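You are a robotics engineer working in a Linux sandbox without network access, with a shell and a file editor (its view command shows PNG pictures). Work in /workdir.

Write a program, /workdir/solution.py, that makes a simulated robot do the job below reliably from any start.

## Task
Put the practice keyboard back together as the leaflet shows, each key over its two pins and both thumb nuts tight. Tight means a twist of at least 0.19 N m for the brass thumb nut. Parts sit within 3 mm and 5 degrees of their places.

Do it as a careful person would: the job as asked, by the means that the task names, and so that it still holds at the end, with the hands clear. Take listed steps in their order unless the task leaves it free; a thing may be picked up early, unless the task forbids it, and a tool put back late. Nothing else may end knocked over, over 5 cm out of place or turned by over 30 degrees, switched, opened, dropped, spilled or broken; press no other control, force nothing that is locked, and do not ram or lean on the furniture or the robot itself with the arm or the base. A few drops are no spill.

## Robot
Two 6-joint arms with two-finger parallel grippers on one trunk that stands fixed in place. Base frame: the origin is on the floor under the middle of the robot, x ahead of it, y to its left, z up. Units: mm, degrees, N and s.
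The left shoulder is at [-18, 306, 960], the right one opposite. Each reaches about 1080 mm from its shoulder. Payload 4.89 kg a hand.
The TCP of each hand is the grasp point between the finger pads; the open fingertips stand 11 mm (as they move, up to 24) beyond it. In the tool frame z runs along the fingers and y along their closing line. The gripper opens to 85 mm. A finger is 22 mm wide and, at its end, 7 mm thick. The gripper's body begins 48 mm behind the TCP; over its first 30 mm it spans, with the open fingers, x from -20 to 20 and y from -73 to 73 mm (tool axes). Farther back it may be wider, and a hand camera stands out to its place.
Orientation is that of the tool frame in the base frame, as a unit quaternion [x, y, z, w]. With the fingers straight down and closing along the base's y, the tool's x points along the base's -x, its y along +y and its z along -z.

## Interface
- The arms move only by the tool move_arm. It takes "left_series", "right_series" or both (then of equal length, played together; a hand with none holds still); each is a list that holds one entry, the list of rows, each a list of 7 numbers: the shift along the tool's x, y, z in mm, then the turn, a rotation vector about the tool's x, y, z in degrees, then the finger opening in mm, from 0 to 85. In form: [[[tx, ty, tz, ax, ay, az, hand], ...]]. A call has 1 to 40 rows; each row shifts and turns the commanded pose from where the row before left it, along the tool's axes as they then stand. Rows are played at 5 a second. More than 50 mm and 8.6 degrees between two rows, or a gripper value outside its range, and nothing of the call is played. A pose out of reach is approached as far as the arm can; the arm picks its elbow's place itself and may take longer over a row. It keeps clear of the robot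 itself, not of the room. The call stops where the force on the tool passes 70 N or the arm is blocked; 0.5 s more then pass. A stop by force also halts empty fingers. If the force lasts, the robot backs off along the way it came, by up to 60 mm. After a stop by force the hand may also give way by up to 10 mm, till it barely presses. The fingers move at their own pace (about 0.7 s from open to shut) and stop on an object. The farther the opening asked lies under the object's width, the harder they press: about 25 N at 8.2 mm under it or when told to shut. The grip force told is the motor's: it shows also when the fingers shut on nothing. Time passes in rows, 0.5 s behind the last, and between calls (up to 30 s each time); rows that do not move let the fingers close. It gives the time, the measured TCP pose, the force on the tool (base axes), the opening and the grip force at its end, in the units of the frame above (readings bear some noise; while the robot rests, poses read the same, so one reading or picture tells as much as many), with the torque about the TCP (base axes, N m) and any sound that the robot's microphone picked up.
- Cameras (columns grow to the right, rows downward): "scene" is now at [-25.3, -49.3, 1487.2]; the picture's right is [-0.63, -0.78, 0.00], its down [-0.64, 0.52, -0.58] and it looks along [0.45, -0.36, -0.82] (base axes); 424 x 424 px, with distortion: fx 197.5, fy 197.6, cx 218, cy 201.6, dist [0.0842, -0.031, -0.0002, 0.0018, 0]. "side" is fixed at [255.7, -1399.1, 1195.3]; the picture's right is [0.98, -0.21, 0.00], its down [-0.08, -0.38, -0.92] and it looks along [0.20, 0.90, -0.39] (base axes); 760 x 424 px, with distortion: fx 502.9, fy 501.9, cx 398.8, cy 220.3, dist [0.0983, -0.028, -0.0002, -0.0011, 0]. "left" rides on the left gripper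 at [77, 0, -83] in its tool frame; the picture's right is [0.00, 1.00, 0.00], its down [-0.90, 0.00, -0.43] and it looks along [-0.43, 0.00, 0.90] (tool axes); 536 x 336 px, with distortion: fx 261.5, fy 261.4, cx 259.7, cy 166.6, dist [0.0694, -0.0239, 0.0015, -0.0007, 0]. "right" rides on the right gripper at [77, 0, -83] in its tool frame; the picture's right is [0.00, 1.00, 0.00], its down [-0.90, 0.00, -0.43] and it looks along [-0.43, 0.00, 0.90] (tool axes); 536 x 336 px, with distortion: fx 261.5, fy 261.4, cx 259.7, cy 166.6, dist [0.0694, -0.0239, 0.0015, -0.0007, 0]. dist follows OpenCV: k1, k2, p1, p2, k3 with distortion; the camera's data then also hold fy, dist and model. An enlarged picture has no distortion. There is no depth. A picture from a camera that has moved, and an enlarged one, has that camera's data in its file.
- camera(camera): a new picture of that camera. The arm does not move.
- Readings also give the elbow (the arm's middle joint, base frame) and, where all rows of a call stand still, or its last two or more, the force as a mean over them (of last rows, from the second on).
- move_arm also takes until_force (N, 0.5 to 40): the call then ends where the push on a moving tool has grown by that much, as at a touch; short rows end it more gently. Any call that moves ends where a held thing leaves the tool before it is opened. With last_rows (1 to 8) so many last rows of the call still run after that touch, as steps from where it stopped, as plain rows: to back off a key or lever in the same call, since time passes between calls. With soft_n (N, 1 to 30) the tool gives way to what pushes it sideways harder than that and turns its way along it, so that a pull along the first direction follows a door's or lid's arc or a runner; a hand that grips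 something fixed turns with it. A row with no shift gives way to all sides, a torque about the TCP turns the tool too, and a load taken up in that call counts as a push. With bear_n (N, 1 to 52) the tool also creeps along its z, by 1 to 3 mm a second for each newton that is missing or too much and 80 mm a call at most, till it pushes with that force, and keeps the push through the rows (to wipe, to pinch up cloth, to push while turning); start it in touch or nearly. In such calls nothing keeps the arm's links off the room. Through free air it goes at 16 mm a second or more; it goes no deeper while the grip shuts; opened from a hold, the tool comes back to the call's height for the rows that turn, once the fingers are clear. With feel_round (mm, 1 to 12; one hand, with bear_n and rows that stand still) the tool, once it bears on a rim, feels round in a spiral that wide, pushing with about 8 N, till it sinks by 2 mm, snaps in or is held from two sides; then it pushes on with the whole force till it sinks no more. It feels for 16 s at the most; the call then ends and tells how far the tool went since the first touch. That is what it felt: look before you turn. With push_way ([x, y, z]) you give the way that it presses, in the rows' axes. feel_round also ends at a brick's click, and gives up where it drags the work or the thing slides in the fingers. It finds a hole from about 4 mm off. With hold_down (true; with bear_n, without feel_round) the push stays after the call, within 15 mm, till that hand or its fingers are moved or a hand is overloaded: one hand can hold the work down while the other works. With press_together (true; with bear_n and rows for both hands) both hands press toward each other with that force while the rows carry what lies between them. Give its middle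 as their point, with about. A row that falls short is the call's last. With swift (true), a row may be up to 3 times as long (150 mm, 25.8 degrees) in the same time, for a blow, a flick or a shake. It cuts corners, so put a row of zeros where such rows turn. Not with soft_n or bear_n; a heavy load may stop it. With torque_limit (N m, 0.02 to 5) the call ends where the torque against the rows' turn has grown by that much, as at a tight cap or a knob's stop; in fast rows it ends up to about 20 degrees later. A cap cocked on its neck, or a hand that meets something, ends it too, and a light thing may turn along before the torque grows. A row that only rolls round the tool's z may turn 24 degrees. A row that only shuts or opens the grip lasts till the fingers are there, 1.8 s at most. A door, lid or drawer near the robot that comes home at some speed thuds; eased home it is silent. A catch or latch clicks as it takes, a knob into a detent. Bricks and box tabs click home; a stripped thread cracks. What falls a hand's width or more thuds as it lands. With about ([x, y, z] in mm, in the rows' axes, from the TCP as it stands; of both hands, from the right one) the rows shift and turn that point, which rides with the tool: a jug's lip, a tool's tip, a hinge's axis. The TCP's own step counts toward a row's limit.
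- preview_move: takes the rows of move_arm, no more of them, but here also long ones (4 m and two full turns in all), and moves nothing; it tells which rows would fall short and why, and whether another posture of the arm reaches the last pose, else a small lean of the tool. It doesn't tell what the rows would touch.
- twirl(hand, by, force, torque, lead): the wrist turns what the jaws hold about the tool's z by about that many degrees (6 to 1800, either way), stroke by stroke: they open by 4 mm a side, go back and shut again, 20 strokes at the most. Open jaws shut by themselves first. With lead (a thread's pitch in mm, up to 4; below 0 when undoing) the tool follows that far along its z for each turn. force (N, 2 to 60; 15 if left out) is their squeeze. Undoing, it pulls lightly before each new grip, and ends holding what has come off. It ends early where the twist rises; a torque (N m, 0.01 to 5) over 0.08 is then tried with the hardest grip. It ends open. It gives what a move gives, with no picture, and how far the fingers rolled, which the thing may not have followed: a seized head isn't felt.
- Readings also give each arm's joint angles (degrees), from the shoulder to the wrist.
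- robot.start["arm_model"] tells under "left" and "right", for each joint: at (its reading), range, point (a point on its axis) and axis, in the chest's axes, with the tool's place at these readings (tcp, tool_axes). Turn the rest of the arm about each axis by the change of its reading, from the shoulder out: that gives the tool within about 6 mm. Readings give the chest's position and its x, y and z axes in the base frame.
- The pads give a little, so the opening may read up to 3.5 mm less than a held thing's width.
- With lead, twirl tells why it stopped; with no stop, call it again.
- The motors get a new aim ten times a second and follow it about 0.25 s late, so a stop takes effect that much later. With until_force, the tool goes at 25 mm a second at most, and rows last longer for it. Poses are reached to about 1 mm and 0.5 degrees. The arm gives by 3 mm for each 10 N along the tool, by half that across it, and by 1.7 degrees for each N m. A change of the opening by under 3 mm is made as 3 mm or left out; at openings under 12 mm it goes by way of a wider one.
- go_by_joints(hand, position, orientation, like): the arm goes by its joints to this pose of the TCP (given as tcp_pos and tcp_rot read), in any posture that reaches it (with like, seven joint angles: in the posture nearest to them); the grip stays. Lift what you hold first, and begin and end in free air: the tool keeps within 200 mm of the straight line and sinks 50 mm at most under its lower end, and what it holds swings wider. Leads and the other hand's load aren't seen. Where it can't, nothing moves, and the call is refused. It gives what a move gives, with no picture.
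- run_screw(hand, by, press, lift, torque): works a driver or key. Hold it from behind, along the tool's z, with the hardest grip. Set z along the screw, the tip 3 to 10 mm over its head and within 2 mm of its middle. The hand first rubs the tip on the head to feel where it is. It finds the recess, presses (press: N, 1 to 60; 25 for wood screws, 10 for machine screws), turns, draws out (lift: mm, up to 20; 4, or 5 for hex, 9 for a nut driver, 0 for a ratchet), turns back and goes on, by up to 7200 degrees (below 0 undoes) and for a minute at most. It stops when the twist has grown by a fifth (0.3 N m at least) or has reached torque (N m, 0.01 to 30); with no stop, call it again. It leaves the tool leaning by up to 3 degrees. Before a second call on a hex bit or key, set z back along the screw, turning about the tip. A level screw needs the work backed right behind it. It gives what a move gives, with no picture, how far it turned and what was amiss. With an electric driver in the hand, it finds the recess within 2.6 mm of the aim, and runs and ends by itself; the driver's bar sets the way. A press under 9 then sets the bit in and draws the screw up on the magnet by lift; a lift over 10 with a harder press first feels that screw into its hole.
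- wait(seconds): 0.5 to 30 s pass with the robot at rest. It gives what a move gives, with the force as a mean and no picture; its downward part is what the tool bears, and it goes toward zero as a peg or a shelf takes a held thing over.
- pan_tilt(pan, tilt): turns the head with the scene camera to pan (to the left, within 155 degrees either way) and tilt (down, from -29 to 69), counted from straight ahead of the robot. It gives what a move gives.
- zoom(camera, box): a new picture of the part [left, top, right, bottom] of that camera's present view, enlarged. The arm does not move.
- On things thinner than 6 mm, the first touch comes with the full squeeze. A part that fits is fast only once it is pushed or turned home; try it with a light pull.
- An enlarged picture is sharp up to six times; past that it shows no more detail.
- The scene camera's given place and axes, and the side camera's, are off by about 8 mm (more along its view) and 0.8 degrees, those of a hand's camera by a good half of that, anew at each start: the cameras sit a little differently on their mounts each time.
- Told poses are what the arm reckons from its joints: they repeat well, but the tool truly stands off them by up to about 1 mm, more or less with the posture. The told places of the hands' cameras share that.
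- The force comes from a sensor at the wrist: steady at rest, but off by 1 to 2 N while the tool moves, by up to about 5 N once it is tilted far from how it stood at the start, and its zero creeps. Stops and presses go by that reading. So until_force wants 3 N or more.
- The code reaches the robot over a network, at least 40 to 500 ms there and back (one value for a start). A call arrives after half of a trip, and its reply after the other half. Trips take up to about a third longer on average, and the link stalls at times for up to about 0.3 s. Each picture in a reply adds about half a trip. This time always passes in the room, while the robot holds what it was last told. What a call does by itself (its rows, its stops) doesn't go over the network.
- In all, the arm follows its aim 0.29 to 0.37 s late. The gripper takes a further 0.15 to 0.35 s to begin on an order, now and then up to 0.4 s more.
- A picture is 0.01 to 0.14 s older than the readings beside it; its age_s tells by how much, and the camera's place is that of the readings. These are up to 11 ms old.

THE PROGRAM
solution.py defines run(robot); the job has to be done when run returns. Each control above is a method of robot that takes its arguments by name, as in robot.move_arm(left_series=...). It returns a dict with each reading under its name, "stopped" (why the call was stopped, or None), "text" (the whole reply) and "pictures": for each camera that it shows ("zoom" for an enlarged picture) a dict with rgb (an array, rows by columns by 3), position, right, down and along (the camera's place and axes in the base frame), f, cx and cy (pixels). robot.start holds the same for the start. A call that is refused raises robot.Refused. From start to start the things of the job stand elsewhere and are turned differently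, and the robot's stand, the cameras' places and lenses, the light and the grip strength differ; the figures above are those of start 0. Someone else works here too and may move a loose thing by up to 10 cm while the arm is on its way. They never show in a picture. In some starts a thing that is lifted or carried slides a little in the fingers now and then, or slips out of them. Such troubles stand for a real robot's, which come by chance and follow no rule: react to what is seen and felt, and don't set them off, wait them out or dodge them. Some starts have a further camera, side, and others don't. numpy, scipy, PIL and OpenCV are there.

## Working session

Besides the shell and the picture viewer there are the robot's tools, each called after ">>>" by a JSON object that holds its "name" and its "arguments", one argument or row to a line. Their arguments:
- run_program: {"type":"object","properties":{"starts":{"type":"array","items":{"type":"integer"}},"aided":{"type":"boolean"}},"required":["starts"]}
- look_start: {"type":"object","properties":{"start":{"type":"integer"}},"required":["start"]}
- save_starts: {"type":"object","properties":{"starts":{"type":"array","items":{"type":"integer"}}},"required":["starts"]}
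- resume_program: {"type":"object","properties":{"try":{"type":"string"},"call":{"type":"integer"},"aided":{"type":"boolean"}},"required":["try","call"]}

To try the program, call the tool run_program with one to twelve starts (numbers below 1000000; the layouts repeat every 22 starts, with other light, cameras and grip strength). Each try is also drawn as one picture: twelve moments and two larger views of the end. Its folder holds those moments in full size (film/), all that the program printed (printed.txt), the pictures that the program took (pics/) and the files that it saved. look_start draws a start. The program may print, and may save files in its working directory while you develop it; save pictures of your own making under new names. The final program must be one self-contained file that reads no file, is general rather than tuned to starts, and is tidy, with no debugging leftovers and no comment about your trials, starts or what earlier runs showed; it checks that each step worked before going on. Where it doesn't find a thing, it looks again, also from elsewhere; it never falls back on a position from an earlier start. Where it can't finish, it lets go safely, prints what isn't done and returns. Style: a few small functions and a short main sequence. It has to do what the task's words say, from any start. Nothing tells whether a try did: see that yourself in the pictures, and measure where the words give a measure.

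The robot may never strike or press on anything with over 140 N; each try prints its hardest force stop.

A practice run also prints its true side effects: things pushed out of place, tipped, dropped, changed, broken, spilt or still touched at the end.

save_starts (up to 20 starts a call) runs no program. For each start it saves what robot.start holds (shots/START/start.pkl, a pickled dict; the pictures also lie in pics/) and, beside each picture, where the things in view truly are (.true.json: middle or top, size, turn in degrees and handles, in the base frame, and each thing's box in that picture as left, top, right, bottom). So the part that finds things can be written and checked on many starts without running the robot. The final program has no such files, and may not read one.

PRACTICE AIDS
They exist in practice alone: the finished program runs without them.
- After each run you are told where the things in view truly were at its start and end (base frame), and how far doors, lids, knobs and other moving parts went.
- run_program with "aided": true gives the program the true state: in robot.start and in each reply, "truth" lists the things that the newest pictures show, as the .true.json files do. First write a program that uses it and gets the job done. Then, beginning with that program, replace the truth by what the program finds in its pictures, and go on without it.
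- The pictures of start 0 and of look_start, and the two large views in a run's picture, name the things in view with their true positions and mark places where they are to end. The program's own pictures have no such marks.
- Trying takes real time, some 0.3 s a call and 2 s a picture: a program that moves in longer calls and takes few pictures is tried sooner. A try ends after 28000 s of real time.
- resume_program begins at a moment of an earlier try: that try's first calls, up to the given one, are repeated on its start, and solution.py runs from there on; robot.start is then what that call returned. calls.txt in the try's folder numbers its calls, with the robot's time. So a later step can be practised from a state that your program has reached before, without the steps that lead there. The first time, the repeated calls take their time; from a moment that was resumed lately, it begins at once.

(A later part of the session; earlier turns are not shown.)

```bash
cd /workdir && wc -l src/*.py && cat src/a_core.py src/b_shapes.py src/c_arm.py
```

```text
   91 src/a_core.py
  135 src/b_shapes.py
  166 src/c_arm.py
   31 src/d_mat.py
  119 src/e_fit.py
  139 src/f_find.py
  202 src/g_plan.py
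  222 src/h_look.py
  249 src/i_act.py
   38 src/x_dev.py
   18 src/y_main.py
 1410 total
"""Puts the practice keyboard back together in the order of its leaflet.

Lengths are in mm and angles in degrees. A pose is a 4 x 4 matrix in the base frame.
Things are found by fitting the edges of their shapes to the hand cameras' pictures.
"""
import functools
import itertools
from collections import Counter

import cv2
import numpy as np
from scipy import ndimage
from scipy.optimize import least_squares
from scipy.spatial.transform import Rotation

inv = np.linalg.inv
norm = np.linalg.norm


class Trouble(Exception):
    """A step did not work out."""


# ---------------------------------------------------------------- poses

def shift(x=0.0, y=0.0, z=0.0):
    pose = np.eye(4)
    pose[:3, 3] = x, y, z
    return pose


def turn(x=0.0, y=0.0, z=0.0):
    pose = np.eye(4)
    pose[:3, :3] = cv2.Rodrigues(np.radians([x, y, z]).astype(float))[0]
    return pose


def from_six(six):
    return shift(*six[:3]) @ turn(*six[3:6])


def to_six(pose):
    return np.r_[pose[:3, 3], Rotation.from_matrix(pose[:3, :3]).as_rotvec(degrees=True)]


def apply(pose, points):
    return np.asarray(points, float) @ pose[:3, :3].T + pose[:3, 3]


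def unit(vectors):
    return vectors / np.maximum(norm(vectors, axis=-1, keepdims=True), 1e-9)


def heading(vector):
    return np.degrees(np.arctan2(vector[1], vector[0]))


def angle(a, b):
    return np.degrees(np.arccos(np.clip(unit(np.asarray(a, float)) @ unit(np.asarray(b, float)), -1, 1)))


def at_height(pose, z):
    return shift(z=z - pose[2, 3]) @ pose


def corners(boxes):
    """The corners of boxes given as (x0, x1, y0, y1, z0, z1)."""
    return np.array([c for b in boxes for c in itertools.product(b[0:2], b[2:4], b[4:6])], float)


def to_walls(points, boxes):
    """The way from each point to the boxes' low and high walls, by axis, box and point."""
    walls, points = np.asarray(boxes, float).T.copy()[..., None], points.T.copy()[:, None]
    return walls[0::2] - points, walls[1::2] - points


def distance(points, boxes):
    """Each point's distance from the nearest box; below zero inside it."""
    low, high = to_walls(points, boxes)
    out = np.maximum(low, -high)
    return (norm(np.maximum(out, 0), axis=0) + np.minimum(out.max(0), 0)).min(0)


def blocked(points, eye, boxes, grow):
    """Which points the boxes, grown all round, hide from the eye."""
    low, high = to_walls(points, boxes)
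    ray = (eye - points + 1e-9).T.copy()[:, None]
    a, b = (low - grow) / ray, (high + grow) / ray
    return (np.maximum(np.minimum(a, b).max(0), 0) < np.minimum(np.maximum(a, b).min(0), 1)).any(0)


# ---------------------------------------------------------------- the kit's shapes

def box_edges(boxes, spacing):
    """Samples of the outer edges of joined boxes: rows of point, direction and the two faces' normals."""
    axes, rows = np.eye(3), []
    for box, k, i, j in itertools.product(np.reshape(boxes, (-1, 3, 2)), range(3), (0, 1), (0, 1)):
        a, b = (k + 1) % 3, (k + 2) % 3
        length = box[k, 1] - box[k, 0]
        count = int(max(length / spacing, min(length / (1.7, 3, 5)[k], 8)))
        for along in np.linspace(*box[k], count + 2)[1:-1]:
            point = axes[k] * along + axes[a] * box[a, i] + axes[b] * box[b, j]
            rows.append([point, axes[k], axes[a] * (2 * i - 1), axes[b] * (2 * j - 1)])
    rows = np.array(rows)
    aside = 0.2 * (rows[:, 2] - rows[:, 3])
    return rows[(distance(rows[:, 0] + aside, boxes) > 0) & (distance(rows[:, 0] - aside, boxes) > 0)]


def ring(x, y, z, radius, face=1, rim=False):
    """Edge samples of a circle on an upper or lower face, or round its rim."""
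    rows = []
    for a in np.linspace(0, 2 * np.pi, 30 if rim else 14, endpoint=False):
        out, up = np.array([np.cos(a), np.sin(a), 0]), (0, 0, face)
        rows.append([out * radius + (x, y, z), np.cross(up, out), out if rim else up, up])
    return np.array(rows)


def slot(x, y, z, width, length, face=1):
    """Edge samples of a rectangular hole in an upper or lower face."""
    rows = box_edges([(x - width / 2, x + width / 2, y - length / 2, y + length / 2, z - 1, z)], max(1.8, length / 6))
    rows = rows[rows[:, 0, 2] == z]
    rows[:, 2:] = 0, 0, face
    return rows


class Shape:
    """A thing's solid, the edges that show on it, and its marks: spots with a colour of their own.

    A part's y runs along it and its z up. The fingers close along x on its last box.
    """

    def __init__(self, name, colour, boxes, lines=(), marks=(), spacing=12.0, solid=True):
        self.name, self.colour, self.boxes, self.marks = name, colour, np.array(boxes, float), marks
        outline = box_edges(self.boxes, spacing)
        self.edges = np.vstack([*[outline] * solid, *lines])
        self.corners = corners(boxes)
        self.skin = np.vstack([self.corners, outline[:, 0]])
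        self.size = np.ptp(self.corners, axis=0)
        self.middle = self.corners.min(0) + self.size / 2


class Thing:
    def __init__(self, shape, pose):
        self.shape, self.pose = shape, pose

    @property
    def middle(self):
        return apply(self.pose, self.shape.middle)

    @property
    def corners(self):
        return apply(self.pose, self.shape.corners)

    def distance(self, points):
        return distance(apply(inv(self.pose), points), self.shape.boxes)

    def gap(self, other):
        return min(a.distance(apply(b.pose, b.shape.skin)).min() for a, b in ((self, other), (other, self)))

    def overlaps(self, other):
        spine = self.shape.middle + np.linspace(-0.35, 0.35, 9)[:, None] * self.shape.size * (0, 1, 0)
        return other.distance(apply(self.pose, spine)).min() < 2


def joined(parts):
    """One shape for things that lie square to each other, or nearly so."""
    boxes = [np.sort(apply(part.pose, corners([box])), 0)[3:5].T.ravel() for part in parts for box in part.shape.boxes]
    lines = [part.shape.edges @ part.pose[:3, :3].T + np.outer((1, 0, 0, 0), part.pose[:3, 3]) for part in parts]
    return Shape('keyboard', None, boxes, lines, solid=False)


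def hole(x, y, z):
    return (x, y, z), (x, y - 14 * np.sign(y), z), 1 if z else -1, 'hole'


def white_key(name, dot, offset, tail):
    return Shape(f'{name} dot key', 'white',
                 [(-11.25, 11.25, -78, -32, 0, 20), (offset - tail / 2, offset + tail / 2, -32, 82, 0, 20)],
                 [ring(0, -60, 20, 7.75), slot(offset, 50, 20, 5.5, 6.4), slot(offset, 50, 0, 5.5, 6.4, -1),
                  slot(0, -54, 0, 6.5, 14, -1)],
                 [((x, -60, 20), (x, -44, 20), 1, dot) for x in (-6, 6)]
                 + [hole(offset, 50, 20), hole(offset, 50, 0), hole(0, -54, 0)])


MAT = Shape('mat', None, [(-439.5, 439.5, -189.5, 189.5, -9, 0)], [slot(0, 0, 0, 867.4, 367.4)], spacing=30)
FRAME = Shape('key frame', 'red', [(-122, 122, -88, 88, 0, 14), (-94, 94, -66, -8, 14, 26.5), (-94, 94, 38, 62, 14, 26.5)],
              [slot(0, -37, 14, 188, 58), slot(0, 50, 14, 188, 24), ring(-106, 72, 76, 2), ring(106, 72, 76, 2)], spacing=8)
PINS = Shape('pins', None, [(-109, -103, 69, 75, 14, 76), (103, 109, 69, 75, 14, 76), (-89, 85, 48, 52, 26.5, 54),
                            (-76, 53, -20, -14, 26.5, 37.5)])
KEYS = [white_key('red', 'red', -4.7, 13.1), white_key('orange', 'orange', 0, 13.1),
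        white_key('yellow', 'yellow', 4.7, 13.1), white_key('green', 'green', -5.04, 12.43),
        white_key('teal', 'teal', -1.68, 12.43), white_key('blue', 'blue', 1.68, 12.43),
        white_key('purple', 'purple', 5.04, 12.43), white_key('wide red', 'red', 0, 22.5)]
BLACK = Shape('black key', 'black', [(-6, 6, -31, 82, 0, 20), (-5.5, 5.5, -30, 42, 20, 31)],
              [slot(0, 6, 32, 8, 69), slot(0, 50, 20, 5.6, 6.8), slot(0, 50, 0, 5.6, 6.8, -1)])
STRIP = Shape('contact strip', 'green', [(-12, 12, -90, 90, 0, 1.8), (-6, 6, -72, 72, 1.8, 9.8)],
              [ring(0, y, 1.8, 3) for y in (-80, 80)], [((0, y, 1.8), (0, y / 2, 9.8), 1, 'green') for y in (-86, 86)])
CHEEK = Shape('cheek block', 'brown', [(-11, 11, -78, 82, 0, 34)], [ring(0, 71.5, 34, 3.7)],
              [hole(0, 72, 34), hole(0, 72, 0), hole(0, -54, 0)])
RAIL = Shape('rail', 'brown', [(-11, 11, -117, 117, 0, 12)], [ring(0, y, 12, 3.7) for y in (-106, 106)],
             [hole(0, y, 12) for y in (-106, 106)])
NUT = Shape('thumb nut', 'brass', [(-9, 9, -9, 9, 0, 12), (-3, 3, -12.3, 12.3, 0, 12), (-12.3, 12.3, -3, 3, 0, 12)],
            [ring(0, 0, 12, 12.65, rim=True), ring(0, 0, 0, 12.6, -1, rim=True), ring(0, 0, 12, 3.25)],
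            solid=False)
TABLE = Shape('table', None, [(-480, 480, -220, 600, -40, -9), (-700, 700, 305, 600, -9, 110)], spacing=60)
LEAFLET = Shape('leaflet', None, [(-165, 335, 0, 150, -80, 340)], spacing=15)
TWINS = {STRIP: (0, 180), RAIL: (0, 180), NUT: range(0, 360, 30)}

THREAD_STARTS = [shift(x, 72, 67) for x in (-106, 106)]
THREAD_END, THREAD_PITCH, TIGHT = 61.0, 1.0, 0.3


def way_down(pin, neighbour=0, x=0.0, y=0.0):
    """Points over a seat, from the height of its first pin on. They swerve round the edge of a neighbour's top."""
    return [(0, 0, pin)] + [(x, y, neighbour + 3), (x, y, neighbour - 2), (0, 0, neighbour / 2)] * bool(neighbour)


# The leaflet's steps: a part, its seat on the frame, and its way there.
STEPS = ([(STRIP, shift(0, 15, 14) @ turn(z=90), way_down(9))]
         + [(key, shift(-82.25 + 23.5 * k, 0, 26.5), way_down(27.5, 20, x=0.7)) for k, key in enumerate(KEYS)]
         + [(BLACK, shift(x, 0, 26.5), way_down(27.5, 20, y=1.0)) for x in (-72.85, -44.65, -3.36, 23.5, 50.36)]
         + [(CHEEK, shift(106 * side, 0.3, 15), way_down(61, 32, x=0.8 * side)) for side in (-1, 1)]
         + [(RAIL, shift(0, 72, 49) @ turn(z=90), way_down(27))]
         + [(NUT, start, way_down(9)) for start in THREAD_STARTS])


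# ---------------------------------------------------------------- arms and cameras

UP = np.array([0.0, 0.0, 1.0])
DOWN = turn(y=180)
CAMERA = shift(77, 0, -83) @ turn(y=-25.4) @ turn(z=90)
WIDE_OPEN = 85.0


def tip_reach(opening):
    """How far the fingertips stand beyond the TCP."""
    return np.sqrt(58.0 ** 2 - (opening / 2 - 5) ** 2) - 33.7


def hand_boxes(opening):
    """Pads, finger backs, linkage, body and camera, in the tool's axes."""
    y, z = opening / 2, tip_reach(opening)
    side = [(-11, 11, y, y + 7, z - 38, z), (-8, 8, y + 7, y + 13.5, z - 38, z - 6.5),
            (-18, 18, max(y - 8, min(y, 13)), y + 33, z - 56, z - 39), (-19, 19, min(y, 13), 65 + y / 4, -90, z - 56)]
    other = [(x0, x1, -y1, -y0, z0, z1) for x0, x1, y0, y1, z0, z1 in side]
    return side + other + [(-20, 20, -15, 15, -90, -50), (-40, 40, -40, 40, -200, -90), (40, 100, -16, 16, -125, -80)]


class View:
    """An enlarged picture, with the camera that took it."""

    def __init__(self, picture, arm=None):
        self.rgb = picture['rgb'].astype(np.float32)
        self.f, self.centre = picture['f'], np.array([picture['cx'], picture['cy']])
        self.size = np.array(self.rgb.shape[1::-1])
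        self.told = shift(*picture['position'])
        axes = np.column_stack([picture[k] for k in ('right', 'down', 'along')])
        self.told[:3, :3] = Rotation.from_matrix(axes).as_matrix()
        self.mount = arm.mount if arm else np.eye(4)
        self.tool = arm.pose if arm else None
        self.fingers = [hand_boxes(arm.width + 6 * (k % 4 > 1))[k] for k in range(8)] if arm else None

    @property
    def pose(self):
        return self.told @ self.mount

    def project(self, points):
        pose = self.pose
        local = (points - pose[:3, 3]) @ pose[:3, :3]
        return local[..., :2] / np.maximum(local[..., 2:], 1.0) * self.f + self.centre

    def shows(self, points):
        """Which points lie in the picture and not behind the fingers."""
        pixels = self.project(points)
        inside = ((pixels > 2) & (pixels < self.size - 3)).all(1)
        if self.fingers and inside.any():
            back = inv(self.tool)
            inside[inside] = ~blocked(apply(back, points[inside]), apply(back, self.pose[:3, 3]), self.fingers, 0.8)
        return inside

    def colours(self, pixels):
        flat = pixels.reshape(len(pixels), -1, 2).astype(np.float32)
        found = cv2.remap(self.rgb, flat, None, cv2.INTER_LINEAR, borderMode=cv2.BORDER_REPLICATE)
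        return found.reshape(*pixels.shape[:-1], 3)


class Arm:
    """One arm with its gripper and camera. `aim` is the commanded pose, `pose` the measured one,
    and `held` the part in the fingers, in the tool's axes."""

    def __init__(self, robot, name):
        self.robot, self.name = robot, name
        self.side = 1.0 if name == 'left' else -1.0
        self.base = np.add(robot.start['arm_model'][name]['point'][0], robot.start['chest position'])
        self.lens = robot.start['pictures'][name]
        self.mount, self.calibrated, self.held = np.eye(4), False, None
        self.read(robot.start)
        self.aim, self.opening = self.pose.copy(), min(self.width, WIDE_OPEN)

    def read(self, reply):
        self.pose = shift(*reply[self.name + '_tcp_pos'])
        self.pose[:3, :3] = Rotation.from_quat(reply[self.name + '_tcp_rot']).as_matrix()
        self.width = reply[self.name + '_width']
        self.force = np.array(reply.get(self.name + '_mean force', reply[self.name + '_force']))
        self.reply = reply

    def posture(self, pose):
        """The span from shoulder to wrist, the wrist's two last angles, and the wrist's two joints."""
        mirror = np.array([1.0, -self.side, 1.0])
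        y, z = pose[:3, 1] * mirror * -self.side, pose[:3, 2] * mirror
        wrist = (pose[:3, 3] - self.base) * mirror - 242 * z
        pan = np.arctan2(wrist[1], wrist[0]) - np.arcsin(min(1.0, 134 / norm(wrist[:2])))
        across = np.array([-np.sin(pan), np.cos(pan), 0.0])
        link = unit(np.cross(z, across))
        inner = wrist - 100 * link
        span = norm(inner) * np.sign(np.cross(inner, across)[2] - 60)
        roll = np.degrees(np.arctan2(link @ y, across @ y / max(norm(np.cross(z, across)), 1e-6)))
        return span, angle(z, -across), roll, np.array([wrist, inner]) * mirror + self.base

    def reaches(self, pose):
        span, bend, roll, _ = self.posture(pose)
        return 135 < span < 808 and 25 < bend < 155 and abs(roll) < 171

    def raised(self, pose, height):
        """The pose, lifted till the hand and what it holds are over that height."""
        points = np.vstack([corners(hand_boxes(0))] + ([self.held.corners] if self.held else []))
        return shift(z=max(0.0, height - apply(pose, points)[:, 2].min())) @ pose

    def route(self, goal):
        """Poses from here to the goal, round the shoulder and within the wrist's roll."""
        start, poses = self.aim, []
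        swing = np.cross(start[:3, 2], goal[:3, 2])
        swing = unit(swing) * angle(start[:3, 2], goal[:3, 2])
        rolls = self.posture(start)[2], self.posture(goal)[2]
        ends = start[:3, 3] - self.base, goal[:3, 3] - self.base
        nearest = min(norm(ends[0][:2]), norm(ends[1][:2]), 380)
        for t in np.linspace(0, 1, 13)[1:-1]:
            place = (1 - t) * ends[0] + t * ends[1]
            place[:2] *= max(1.0, nearest / norm(place[:2]))
            pose = turn(*swing * t) @ start
            pose[:3, 3] = place + self.base
            missing = (1 - t) * rolls[0] + t * rolls[1] - self.posture(pose)[2]
            poses.append(pose @ turn(z=-self.side * missing))
        return poses + [goal]

    def move(self, poses, opening=None, step=40.0, rest=0, **options):
        """Goes through the poses in even rows. Tells why it was stopped, if it was."""
        self.opening = self.opening if opening is None else float(np.clip(opening, 0, WIDE_OPEN))
        poses = [self.aim] + list(poses)
        legs = [to_six(inv(a) @ b) for a, b in zip(poses, poses[1:])]
        marks = np.cumsum([0] + [max(norm(leg[:3]) / step, norm(leg[3:]) / 8, 1e-6) for leg in legs])
        stops = []
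        for at in np.interp(np.linspace(0, marks[-1], int(np.ceil(marks[-1])) + 1), marks, range(len(marks))):
            k = min(int(at), len(legs) - 1)
            stops.append(poses[k] @ from_six(legs[k] * (at - k)))
        stops += stops[-1:] * rest
        rows = [[*to_six(inv(a) @ b).round(4).tolist(), self.opening] for a, b in zip(stops, stops[1:])]
        for first in range(0, len(rows), 40):
            self.read(self.robot.move_arm(**{self.name + '_series': [rows[first:first + 40]]}, **options))
            self.aim = stops[min(first + 40, len(rows))]
            if self.reply['stopped']:
                self.aim = self.pose.copy()
                if "row's line" in self.reply['stopped']:
                    self.aim[:3, :3] = min(stops, key=lambda stop: norm((stop - self.pose)[:3, 3]))[:3, :3]
                break
        return self.reply['stopped']

    def go(self, *poses, **options):
        """A move through free air."""
        stopped = self.move(poses, **options)
        if stopped or norm((self.aim - self.pose)[:3, 3]) > 30:
            self.aim = self.pose.copy()
            raise Trouble(f'the {self.name} arm was {stopped or "short of its goal"}')

    def twirl(self, **options):
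        self.read(self.robot.twirl(hand=self.name, **options))
        self.aim, self.opening = self.pose.copy(), self.width
        return self.reply['stopped']

    def look(self, points=None):
        """A picture of the whole view, or enlarged round the given points."""
        size = np.array(self.lens['rgb'].shape[1::-1])
        low, high = np.zeros(2), size
        if points is not None:
            local = apply(inv(self.pose @ CAMERA @ self.mount), points)
            pixels = local[:, :2] / np.maximum(local[:, 2:], 1.0) * self.lens['f'] + [self.lens['cx'], self.lens['cy']]
            low = np.clip(pixels.min(0) - 12, 0, size - 40)
            high = np.clip(pixels.max(0) + 12, low + 40, size)
        reply = self.robot.zoom(camera=self.name, box=[int(v) for v in (*low, *high)])
        return View(reply['pictures']['zoom'], self)
```

```bash
cd /workdir && cat src/h_look.py
```

```text
# ---------------------------------------------------------------- looking round

CRUISE = MAT_HEIGHT + 95


def rise(arm, **options):
    """Straight up, till the hand and what it holds are over everything on the mat."""
    if arm.raised(arm.aim, CRUISE)[2, 3] > arm.aim[2, 3] + 1:
        arm.go(arm.raised(arm.aim, CRUISE), **options)


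def cruise(arm, goal, opening=None):
    """Takes the hand to a pose, or as far down toward it as is clear of everything on the mat."""
    rise(arm)
    arm.go(*(arm.raised(pose, CRUISE) for pose in arm.route(goal)), opening=opening, rest=2)
    off = to_six(inv(arm.aim) @ arm.pose)
    if norm(off[:3]) > 3:
        arm.aim = shift(*(arm.pose - arm.aim)[:3, 3]) @ arm.aim @ turn(*off[3:] / 2)


def park(arm):
    home = shift(330, arm.side * 640, 1100) @ turn(z=arm.side * 30) @ DOWN
    if norm((arm.aim - home)[:3, 3]) > 20:
        arm.go(at_height(arm.aim, max(arm.aim[2, 3], 1000)))
        cruise(arm, home)


def travel(bench, arm, goal, opening=None):
    park(bench.other(arm))
    cruise(arm, goal, opening)


def view_from(bench, arm, target, far, yaw, tilt=(0, 0, 0), aside=0.0, points=None):
    """Looks at the target from a pose as near to the wanted one as the arm and the room allow."""
    inward = np.cross(unit((target - arm.base) * (1, 1, 0)), UP)
    sight = shift(*-apply(CAMERA, (aside, -0.18 * far, far)))
    for lean, spin in cheapest_first((abs(lean) + abs(spin) / 5, lean, spin)
                                     for lean in range(-30, 50, 10) for spin in range(-175, 180, 25)):
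        pose = shift(*target) @ turn(*inward * lean) @ turn(*tilt) @ turn(z=yaw + spin) @ DOWN @ sight
        if has_room(arm, pose, WIDE_OPEN, bench.furniture(), 40):
            travel(bench, arm, pose, None if arm.held else WIDE_OPEN)
            return [arm.look(points)]
    return []


def arm_for(bench, point, arms):
    """The arm nearest to a point, with a preference for the one nearest to the mat."""
    main = min(arms, key=lambda arm: norm(bench.mat[:3, 3] - arm.base))
    return min(arms, key=lambda arm: norm(point - arm.base) - 200 * (arm is main))


def arm_at_frame(bench):
    return min(bench.seeing(), key=lambda arm: norm((arm.pose - bench.frame)[:3, 3]) - 1000 * bool(arm.held))


def wide_views(bench, spots, arms, far=330):
    """Whole pictures of spots on the mat, first with one arm and then with the other."""
    spots = apply(bench.mat, [(u, v, 0) for u, v in spots])
    return [view for arm in arms for spot in spots if arm_for(bench, spot, arms) is arm
            for view in view_from(bench, arm, spot, far, heading(bench.mat[:3, 1]))]


def survey(bench, arms):
    """Pictures of the whole mat and its surroundings, each time from other places."""
    columns = next(bench.survey_columns)
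    spots = [(u, v) for k, u in enumerate(np.linspace(420, -420, columns)) for v in (-130, 130)[::1 - 2 * (k % 2)]]
    return wide_views(bench, spots, arms, far=430 - 20 * columns)


def close_views(bench, arm, thing, along):
    """Enlarged pictures of a thing from the two sides of a line along it."""
    around = np.vstack([thing.corners + offset for offset in corners([(-15, 15, -15, 15, 0, 0)])])
    return [view for tilt in (-24, 24) for view in view_from(
        bench, arm, thing.middle, 270, heading(thing.middle - arm.base), unit(along * (1, 1, 0)) * tilt, points=around)]


def calibrate(bench, arm):
    """Learns how the hand's camera sits on its mount, from six views of the key frame."""
    frame = Thing(FRAME, bench.frame)
    yaw, views = heading(frame.middle - arm.base), []
    for far in (290, 340):
        for spin, pitch, roll, aside in ((-75, 0, 0, 0), (0, -25, 0, -110), (0, 22, 0, 0),
                                         (0, 0, -20, 110), (0, 0, 20, -110), (75, 0, 0, 0)):
            tilt = apply(turn(z=yaw), (roll, pitch, 0))
            views += view_from(bench, arm, frame.middle, far, yaw + spin, tilt, aside, frame.corners)
        pose, agreeing = solve_mount(arm.mount, solve_mount(arm.mount, bench.frame, views)[0], views)
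        LOG('calibrate', arm.name, len(views), agreeing, to_six(arm.mount), to_six(pose))
        if agreeing >= max(5, 0.7 * len(views)):
            bench.frame, arm.calibrated = pose, True
            return


def take_stock(bench, views):
    """Forgets the loose parts that the views should show and don't, and searches them for missing ones."""
    for thing in list(bench.loose):
        near = [view for view in nearest_views(views, thing.middle) if view.shows(thing.corners).all()]
        if near and fit(thing, near, (1, 1, 1, 0.3, 0.3, 0.3), bench.things(but=thing), searches=0)[0] < 0.4:
            LOG('gone', thing.shape.name)
            bench.loose.remove(thing)
    missing = list((Counter(step[0] for step in STEPS) - Counter(part.shape for part in bench.seated + bench.loose)).elements())
    bench.loose += discover(missing, views, bench.mat, bench.things(), bench.furniture()[2])
    LOG('stock', len(bench.loose) + len(bench.seated), 'sought', len(missing), keep=views)


def search_near(bench, point):
    u, v, _ = apply(inv(bench.mat), point)
    take_stock(bench, wide_views(bench, [(u - 80, v - 40), (u, v + 40), (u + 80, v - 40)], bench.seeing(), far=300))


def look_over(bench):
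    """Finds the mat, the key frame and the parts, and calibrates the cameras of the arms that are near."""
    bench.mat = at_height(spot_mat(View(bench.robot.start['pictures']['scene'])), MAT_HEIGHT)
    for _ in range(3):
        views = survey(bench, bench.arms)
        for arm in bench.arms[::-1]:
            frame = spot_frame(views, bench.mat)[1]
            if frame and any(view.mount is arm.mount for view in views):
                bench.frame = bench.frame if bench.seeing() else frame.pose
                calibrate(bench, arm)
        views = [view for view in views if any(view.mount is arm.mount for arm in bench.seeing())]
        support, mat = best(fit(Thing(MAT, bench.mat @ shift(u, v)), views, (12, 12, 0.5, 0.05, 0.05, 1), searches=4)
                            for u in (0, -25, 25, -50, 50) for v in (0, -25, 25))
        LOG('mat', round(support, 2), mat and to_six(inv(bench.mat) @ mat.pose))
        if support > 0.5:
            bench.mat = shift(*mat.pose[:3, 3]) @ turn(z=heading(mat.pose[:3, 0]))
            return take_stock(bench, views)
    raise Trouble('the mat with the key frame was not found')


def choose(bench, shape):
    """Of the loose parts of a shape: one that lies on the key frame, or else the easiest to take."""
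    def ease(part):
        room = [part.gap(other) for other in bench.things(but=part)]
        return room[0] < 20 and part.middle[2] > bench.frame[2, 3] + 18 or room[0] < 0, part.pose[2, 2] * 50 + min(25, *room)
    return max((part for part in bench.loose if part.shape is shape), key=ease, default=None)


def inspect(bench, thing):
    """A close look at a loose part. Gives a score and what is really there, which may be another white key."""
    views = close_views(bench, arm_for(bench, thing.middle, bench.seeing()), thing, thing.pose[:3, 1])
    others, patch = bench.things(but=thing), shift(*thing.middle) @ turn(z=heading(thing.pose[:3, 1]) - 90)
    scored = [rated(thing, views, (3, 3, 3, 2, 4, 2), others)] + readings(patch, [thing.shape], ROLLS, views, bench.mat, others)
    if thing.shape in KEYS and best(scored)[0] < 0.95:
        scored += readings(patch, KEYS[len(bench.seated) - 1:], ROLLS, views, bench.mat, others)
    score, seen = best(scored)
    LOG('close', round(score, 2), seen.shape.name, to_six(inv(thing.pose) @ seen.pose), 'at', apply(inv(bench.mat), seen.middle).round(), roll_of(seen.pose), keep=views, things=[seen])
    return best(scored)


def locate(bench, shape):
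    """Finds a loose part of that shape. Where it isn't as last seen, it is sought nearby and then everywhere."""
    if not choose(bench, shape):
        take_stock(bench, survey(bench, bench.seeing()))
    for _ in range(4):
        thing = choose(bench, shape)
        if not thing:
            break
        score, seen = inspect(bench, thing)
        bench.loose.remove(thing)
        if score > 0.55:
            bench.loose = [Thing(shape, part.pose) if part.shape is seen.shape else part for part in bench.loose] + [seen]
            if seen.shape is shape:
                return seen
        else:
            search_near(bench, thing.middle)
    raise Trouble(f'the {shape.name} was not found')


def see_frame(bench, views, hiding=()):
    """Follows the key frame, which slides easily, by its own edges and those of the parts on it."""
    keyboard, *others = bench.things() + list(hiding)
    support, seen = fit(keyboard, views, (3, 3, 0.7, 0.15, 0.15, 1), others)
    LOG('   frame', round(support, 2), to_six(inv(bench.frame) @ seen.pose))
    if support < 0.56:
        raise Trouble('the keyboard is not where it was')
    bench.frame = seen.pose


def seek_frame(bench):
    """Finds the key frame again, from far enough to see all of it even if it has been moved."""
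    keyboard = Thing(bench.built, at_height(shift(*bench.frame[:3, 3]), bench.mat[2, 3] + 3) @ turn(z=heading(bench.frame[:3, 0])))
    u, v, _ = apply(inv(bench.mat), keyboard.middle)
    views = wide_views(bench, [(u - 50, v - 30), (u + 50, v - 30)], [arm_at_frame(bench)])
    for steps, yaws in ((range(-12, 13, 12), (0,)), (range(-108, 109, 18), (0,)), (range(-108, 109, 18), (-12, 12, -24, 24))):
        support, seen = best(fit(Thing(bench.built, keyboard.pose @ shift(x, y) @ turn(z=yaw)), views,
                                 (8, 8, 1, 0.15, 0.15, 4), searches=2) for x in steps for y in steps for yaw in yaws)
        LOG('seek', round(support, 2), to_six(inv(bench.frame) @ seen.pose), keep=views)
        if support > 0.66:
            bench.frame = seen.pose
            return


def overhang(thing, view):
    """From 0 to 1: how much the colour just inside a white key's near end differs from that a little farther in."""
    if thing.shape.colour != 'white':
        return 0.0
    ends = [(box[:2].mean(), y, box[5]) for box in thing.shape.boxes for y in box[2:4]
            if abs(y - thing.shape.middle[1]) == thing.shape.size[1] / 2]
    end = np.array(min(ends, key=lambda point: norm(apply(thing.pose, point) - view.pose[:3, 3])))
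    pair = apply(thing.pose, end - np.sign(end[1]) * np.array([(0, 1, 0), (0, 5, 0)]))
    outer, inner = view.colours(view.project(pair)) + 30
    return np.interp(abs(np.log(outer / inner)).max(), (0.1, 0.3), (0, 1))


def see_held(arm, view):
    """Finds how the part lies in the fingers, where it may have slid or swung."""
    gripped, tips = Thing(arm.held.shape, arm.pose @ arm.held.pose), arm.pose @ shift(z=tip_reach(arm.width) - 4)
    scored = [fit(gripped, [view], (0.7, 0.3, 0.1, 0.2, 0.3, 0.5))]
    swings, slack = (0, -4, 4, -9, 9, -15, 15), (0.7, 3, 1.5, 2, 0.3, 0.5)
    if gripped.shape is NUT:  # too small for one picture to tell its height and tilt
        swings, slack = (0,), (0.7, 3, 0.05, 0.1, 0.1, 0.1)
    for swing, slide in itertools.product(swings, (0, -8, 8, -16, 16)):
        guess = Thing(gripped.shape, tips @ turn(y=swing) @ inv(tips) @ gripped.pose @ shift(y=slide))
        scored.append(fit(guess, [view], slack))
    score, thing = best((support - 0.15 * overhang(seen, view) - 0.04 * np.log1p(abs(seen.corners - gripped.corners).max()),
                         seen) for support, seen in scored)
    LOG('   held', round(score, 2), round(scored[0][0], 2), to_six(inv(gripped.pose) @ thing.pose), keep=[view], things=[thing])
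    if score < 0.3:
        raise Trouble(f'the {thing.shape.name} does not show clearly in the fingers')
    return thing
```

```bash
cd /workdir && cat src/i_act.py src/x_dev.py src/y_main.py
```

```text
# ---------------------------------------------------------------- handling parts

def settle(arm, goal):
    """Corrects the aim for what the arm stands off it, on the way to a goal nearby."""
    return arm.aim @ inv(arm.pose) @ goal


def feel_to(arm, *poses, force=5, step=2):
    """Moves gently until the hand is there or touches something."""
    stopped = arm.move(poses, step=step, until_force=force)
    if stopped and 'force' not in stopped:
        raise Trouble(f'the {arm.name} arm was {stopped}')


def close_on(arm, goal, grip, shape):
    """Brings the open fingers round a part and shuts them."""
    feel_to(arm, settle(arm, goal), step=3)
    LOG('   down', to_six(inv(goal) @ arm.pose))
    if norm((arm.pose - goal)[:3, 3]) > 3.5:
        raise Trouble(f'the fingers met something on their way to the {shape.name}')
    arm.go(arm.aim, opening=0)
    LOG('   closed', arm.width, arm.force)
    if abs(arm.width - grip.width) > 3.5:
        raise Trouble(f'the fingers missed the {shape.name}')
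    arm.held = Thing(shape, grip.held)


def let_go(arm, play):
    arm.move([arm.aim], opening=arm.width + play, rest=2)
    arm.held = None


def pick(bench, arm, thing, grip, play):
    others = bench.things(but=thing)
    thing.pose = way_in(arm, thing, grip, play, bench.furniture() + others, 1.5)
    travel(bench, arm, thing.pose @ grip.pose, grip.span + play)
    arm.go(shift(z=45) @ thing.pose @ grip.pose, rest=2)
    view = arm.look()
    support, seen = fit(thing, [view], (1.5, 1.5, 0.7, 0.3, 0.3, 0.7), others)
    LOG('pregrasp', arm.name, grip.about, play, round(support, 2), to_six(inv(thing.pose) @ seen.pose), keep=[view], things=[seen])
    if support < 0.4:
        raise Trouble(f'the {thing.shape.name} is no longer where it was')
    arm.go(shift(z=25) @ seen.pose @ grip.pose, rest=1)
    close_on(arm, seen.pose @ grip.pose, grip, thing.shape)
    bench.loose.remove(thing)
    rise(arm, step=20)


def put_down(bench, arm, roll):
    """Lays the held part on a free place of the mat."""
    part = plan_put_down(bench, arm, roll)
    goal = part.pose @ inv(arm.held.pose)
    travel(bench, arm, goal)
    feel_to(arm, settle(arm, goal), force=4, step=4)
    LOG('put down', to_six(inv(goal) @ arm.pose), apply(inv(bench.mat), part.middle))
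    let_go(arm, 10)
    bench.loose.append(part)
    rise(arm, step=20)


def turn_over(bench, arm, roll):
    """The other hand takes the held part by an end, rolls it upright and hands it back."""
    helper, shape = bench.other(arm), arm.held.shape
    before, after, hold, regrip = plan_turn_over(bench, arm, roll)
    travel(bench, arm, before @ inv(arm.held.pose))
    arm.go(before @ inv(arm.held.pose), rest=2)
    taking = see_held(arm, arm.look()).pose @ hold.pose
    cruise(helper, taking @ shift(z=-BACK_OFF), hold.width + 18)
    helper.go(taking @ shift(z=-BACK_OFF), taking @ shift(z=-30), step=25, rest=2)
    close_on(helper, taking, hold, shape)
    let_go(arm, 16)
    arm.go(shift(*after[:3, 2] * 70) @ arm.aim, step=20)
    helper.go(*helper.route(after @ hold.pose), rest=2)
    taking = helper.pose @ hold.held @ regrip.pose
    arm.go(*arm.route(taking @ shift(z=-70)), taking @ shift(z=-25), opening=regrip.width + 18, rest=2)
    close_on(arm, taking, regrip, shape)
    let_go(helper, 16)
    helper.go(helper.aim @ shift(z=-BACK_OFF), step=25)


def drag(bench, thing, arm, start, end):
    travel(bench, arm, end, 0)
    arm.go(shift(z=30) @ end, shift(z=12) @ start, step=20, rest=2)
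    feel_to(arm, settle(arm, shift(z=-4) @ start), force=3, step=1)
    LOG('drag', to_six(inv(start) @ arm.pose), arm.force)
    arm.go(end @ inv(start) @ arm.aim, step=4, bear_n=4, push_way=(-arm.aim[2, :3]).tolist())
    LOG('dragged', to_six(inv(end) @ arm.pose), arm.force)
    rise(arm, step=20)
    bench.loose.remove(thing)
    search_near(bench, thing.middle)


def lay_ready(bench, thing):
    """Lays a part that is too far off, hemmed in or not upright where it can be taken to its seat.
    If it can't be lifted, a part that is in the way is moved instead, or else it is drawn nearer."""
    neighbours = sorted((other for other in bench.loose if other is not thing and other.gap(thing) < 20), key=thing.gap)
    for part in [thing] + neighbours:
        plan = plan_lift(bench, part)
        if plan:
            arm, roll = plan[0], roll_of(part.pose)
            pick(bench, arm, part, *plan[1:])
            if roll and part.shape in (NUT, RAIL):
                return put_down(bench, arm, roll * 0.55)
            if roll:
                turn_over(bench, arm, roll)
            return put_down(bench, arm, 0)
    plan = plan_drag(bench, thing)
    if not plan:
        raise Trouble(f'the fingers cannot get at the {thing.shape.name}')
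    return drag(bench, thing, *plan)


def recover(bench):
    """After a mishap: notes where a part was lost, lifts the hands clear, finds the key frame again,
    and lays down what a hand still holds."""
    for arm in sorted(bench.arms, key=lambda arm: (arm.held is not None, -arm.pose[2, 2])):
        arm.move([arm.aim], rest=3)
        if arm.held and arm.width < 4:
            lost, arm.held = Thing(arm.held.shape, arm.pose @ arm.held.pose), None
            bench.loose.append(Thing(lost.shape, shift(z=bench.mat[2, 3] - lost.corners[:, 2].min()) @ lost.pose))
        if arm.opening == 0 and (not arm.held or bench.other(arm).held):
            let_go(arm, 8)
        if bench.other(arm).held and norm((arm.pose - bench.other(arm).pose)[:3, 3]) < BACK_OFF:
            arm.go(arm.aim @ shift(z=-BACK_OFF), step=15)
        rise(arm, step=10)
    seek_frame(bench)
    for arm in bench.arms:
        if arm.held:
            put_down(bench, arm, roll_of(arm.pose @ arm.held.pose))


def persist(bench, step, *details):
    """Repeats a step until it tells that it is done."""
    troubled = False
    for _ in range(DEV.get('tries', 14)):
        try:
            if troubled:
                recover(bench)
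            troubled = False
            if step(bench, *details):
                return
        except Trouble as trouble:
            print(trouble)
            LOG('TROUBLE', trouble, [apply(inv(bench.frame), a.pose[:3, 3]) for a in bench.arms if a.held])
            troubled = True
    raise Trouble('the step failed too often')


# ---------------------------------------------------------------- assembling

def line_up(bench, arm, over):
    """Steers the held part to a pose over the frame, until a picture of both shows it there."""
    allowed = np.array((0.35, 0.35, 1.5) if arm.held.shape is NUT else (0.6, 0.8, 2.0))
    for attempt in range(8):
        view = arm.look()
        part = see_held(arm, view)
        see_frame(bench, [view], [part])
        goal = min(twins(Thing(part.shape, bench.frame @ over)), key=lambda twin: angle(twin[:3, 0], part.pose[:3, 0]))
        miss = apply(inv(goal), part.corners) - part.shape.corners
        LOG('   miss', abs(miss).max(0))
        if (abs(miss) < allowed * max(1.0, attempt / 2.5)).all():
            return
        square = (np.ptp(miss, axis=0) < allowed * 1.2).all()
        step = shift(*goal[:3, :3] @ -(miss.min(0) + miss.max(0)) / 2) if square else goal @ inv(part.pose)
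        arm.go(step @ arm.aim, step=12, rest=2)
    raise Trouble(f'the {arm.held.shape.name} could not be lined up')


def lower_on(bench, arm, seat, way, drop):
    """Lowers the held part over its pins. Where it meets something, it goes back up and tries a little aside."""
    height = way[0][2] + 4
    for x, y in ((0, 0), (0, 0), (0.5, 0), (-0.5, 0), (0, 0.7), (0, -0.7)):
        line_up(bench, arm, shift(x, y, height) @ seat)
        over, low_enough = arm.aim, arm.pose[2, 3] - height + max(drop + 1.5, 4)
        feel_to(arm, *(shift(*bench.frame[:3, :3] @ (point - height * UP)) @ over for point in way + [drop * UP]))
        LOG('lowered', round(low_enough - arm.pose[2, 3], 1), 'drop', drop, arm.force)
        if arm.pose[2, 3] > low_enough and arm.held.shape is NUT:
            arm.move([arm.aim], rest=2, bear_n=4, feel_round=4)
            LOG('felt', round(low_enough - arm.pose[2, 3], 1))
        if arm.pose[2, 3] < low_enough:
            return
        arm.go(shift(z=3) @ over, step=8, rest=2)
    raise Trouble(f'the {arm.held.shape.name} does not go over its pins')


def is_seated(bench, thing, seat):
    """Looks whether a part lies on its seat, and if so counts it to the keyboard."""
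    shape, thing.pose = thing.shape, bench.frame @ seat
    views = close_views(bench, arm_at_frame(bench), Thing(FRAME, bench.frame @ shift(z=25)), thing.pose[:3, 1])
    see_frame(bench, views)
    support, seen = best(fit(Thing(shape, bench.frame @ shift(z=z) @ seat), views, (1, 1, 3, 2, 1, 0.5), bench.keyboard(), 2)
                         for z in (0, 6))
    miss = apply(inv(bench.frame @ seat), seen.corners) - shape.corners
    LOG('seated', round(support, 2), to_six(inv(bench.frame @ seat) @ seen.pose), abs(miss).max(0), keep=views, things=[seen])
    thing.pose = seen.pose
    if support < 0.55 or norm(miss.mean(0)) > 2.2 or norm(miss, axis=1).max() > 3.5:
        return False
    bench.loose.remove(thing)
    bench.add_seated(Thing(shape, inv(bench.frame) @ seen.pose))
    return True


def carry_to_seat(bench, thing, seat, way, arm, grip, play, drop):
    seated = way_in(arm, Thing(thing.shape, bench.frame @ shift(z=drop) @ seat), grip, 4,
                    bench.furniture() + bench.things(but=thing), 0.6)
    pick(bench, arm, thing, grip, play)
    travel(bench, arm, seated @ grip.pose)
    lower_on(bench, arm, seat, way, drop)
    let_go(arm, 4)
    bench.loose.append(Thing(thing.shape, bench.frame @ seat))
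    rise(arm, step=20)


def assemble(bench, shape, seat, way):
    """Does the next thing that a step of the leaflet needs. Tells whether its part is seated."""
    for thing in bench.loose:
        near = norm((thing.middle - apply(bench.frame @ seat, shape.middle))[:2]) < 15
        if thing.shape is shape and near and is_seated(bench, thing, seat):
            return True
    thing = locate(bench, shape)
    plan = not roll_of(thing.pose) and plan_transfer(bench, thing, seat)
    if plan:
        carry_to_seat(bench, thing, seat, way, *plan)
    else:
        lay_ready(bench, thing)
    return False


def tighten(bench, nut):
    """Looks where a nut stands on its stud and gives it a round of strokes. Tells whether it is tight on the rail."""
    thing, grip = Thing(NUT, bench.frame @ nut.pose), cheapest_first(top_grips(NUT))[0][0]
    arm = arm_for(bench, thing.middle, bench.seeing())
    goal = min((twin @ grip.pose for twin in twins(thing)), key=lambda tool: abs(arm.posture(tool)[2]))
    travel(bench, arm, goal, grip.width + 14)
    arm.go(shift(z=15) @ goal, step=10, rest=2)
    view = arm.look()
    see_frame(bench, [view])
    support, seen = best(fit(Thing(NUT, bench.frame @ nut.pose @ shift(z=z)), [view], (0.3, 0.3, 2, 0.05, 0.05, 0.05))
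                         for z in (0, -3))
    LOG('  nut', round(support, 2), to_six(inv(bench.frame) @ seen.pose), keep=[view], things=[seen])
    if support < 0.5:
        raise Trouble('the thumb nut does not show on its stud')
    nut.pose = at_height(nut.pose, (inv(bench.frame) @ seen.pose)[2, 3])
    feel_to(arm, settle(arm, seen.pose @ inv(thing.pose) @ goal), step=3)
    stopped = arm.twirl(by=800, lead=THREAD_PITCH, torque=TIGHT)
    LOG('TWIRL', arm.reply['fingers rolled'], to_six(inv(goal) @ arm.pose))
    return 'the torque asked for' in (stopped or '') and nut.pose[2, 3] < THREAD_END + 2.5


import pickle, base64, zlib, time, traceback
np.set_printoptions(precision=2, suppress=True, linewidth=190)
DEV = dict(n=0, calls=0, bench=None, t0=time.time(), clock=0)
def LOG(*a, keep=None, things=()):
    tag = ''
    if keep is not None:
        DEV['n'] += 1; tag = f" #{DEV['n']}"
        pickle.dump(dict(views=[dict(v.__dict__, rgb=v.rgb.astype(np.uint8)) for v in keep], things=[(t.shape.name, t.pose) for t in things],
                         state=STATE(), text=' '.join(map(str, a))), open(f"k{DEV['n']:03d}.pkl", 'wb'))
    open('log.txt', 'a').write(f"[{DEV['calls']}|{DEV['clock']:.0f}|{time.time() - DEV['t0']:.0f}] " + ' '.join(map(str, a)) + tag + '\n')
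def STATE():
    b = DEV['bench']
    return dict(mat=b.mat, frame=b.frame, loose=[(t.shape.name, t.pose) for t in b.loose], seated=len(b.seated), built=[t.pose for t in b.seated],
                arms=[dict(mount=a.mount, calibrated=a.calibrated, aim=a.aim, opening=a.opening, held=a.held and (a.held.shape.name, a.held.pose)) for a in b.arms],
                start={'arm_model': b.robot.start['arm_model'], 'chest position': b.robot.start['chest position'],
                       'lens': {a.name: dict({k: a.lens[k] for k in ('f', 'cx', 'cy')}, size=a.lens['rgb'].shape) for a in b.arms}})
class Counting:
    def __init__(s, robot): s.r = robot; s.start = dict(robot.start); s.Refused = robot.Refused
    def __getattr__(s, k):
        def call(**kw):
            if time.time() - DEV['t0'] > DEV.get('limit', 5400): raise SystemError('dev time limit')
            DEV['calls'] += 1; r = getattr(s.r, k)(**kw); DEV['clock'] = r.get('clock', DEV['clock'])
            if r.get('stopped') or r.get('sound') or 'hear' in r['text'] or 'sound' in r['text']:
                LOG('   !', k, str(r.get('stopped'))[:100], [l for l in r['text'].splitlines() if 'sound' in l or 'hear' in l])
            return r
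        return call
def dev_bench(robot):
    robot = Counting(robot)
    if RESUME:
        st = pickle.loads(zlib.decompress(base64.b64decode(RESUME))); SH = {s.name: s for s, _, _ in STEPS}
        robot.start.update(st['start']); robot.start['pictures'] = {n: dict(l, rgb=np.zeros(l['size'])) for n, l in st['start']['lens'].items()}
    b = DEV['bench'] = Bench(robot)
    if RESUME:
        b.mat, b.frame, b.loose = st['mat'], st['frame'], [Thing(SH[n], p) for n, p in st['loose']]
        for k in range(st['seated']): b.add_seated(Thing(STEPS[k][0], st['built'][k] if 'built' in st else STEPS[k][1]))
        for a, d in zip(b.arms, st['arms']):
            a.__dict__.update(d); a.held = a.held and Thing(SH[a.held[0]], a.held[1])
    return b

def run(robot):
    bench = dev_bench(robot)
    globals()['print'] = lambda *a: None
    try:
        if not RESUME: look_over(bench)
        for step in STEPS[len(bench.seated):DEV.get("upto")]:
            LOG('=== STEP', len(bench.seated), step[0].name, keep=[])
            persist(bench, assemble, *step)
        for start in THREAD_STARTS * (len(bench.seated) == 19):
            nut = Thing(NUT, start)
            LOG('=== STEP', 19, 'tighten', keep=[])
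            for _ in range(2):
                persist(bench, tighten, nut)
        for arm in bench.arms: park(arm)
        LOG('DONE')
    except Exception:
        LOG(traceback.format_exc()[-700:])
```

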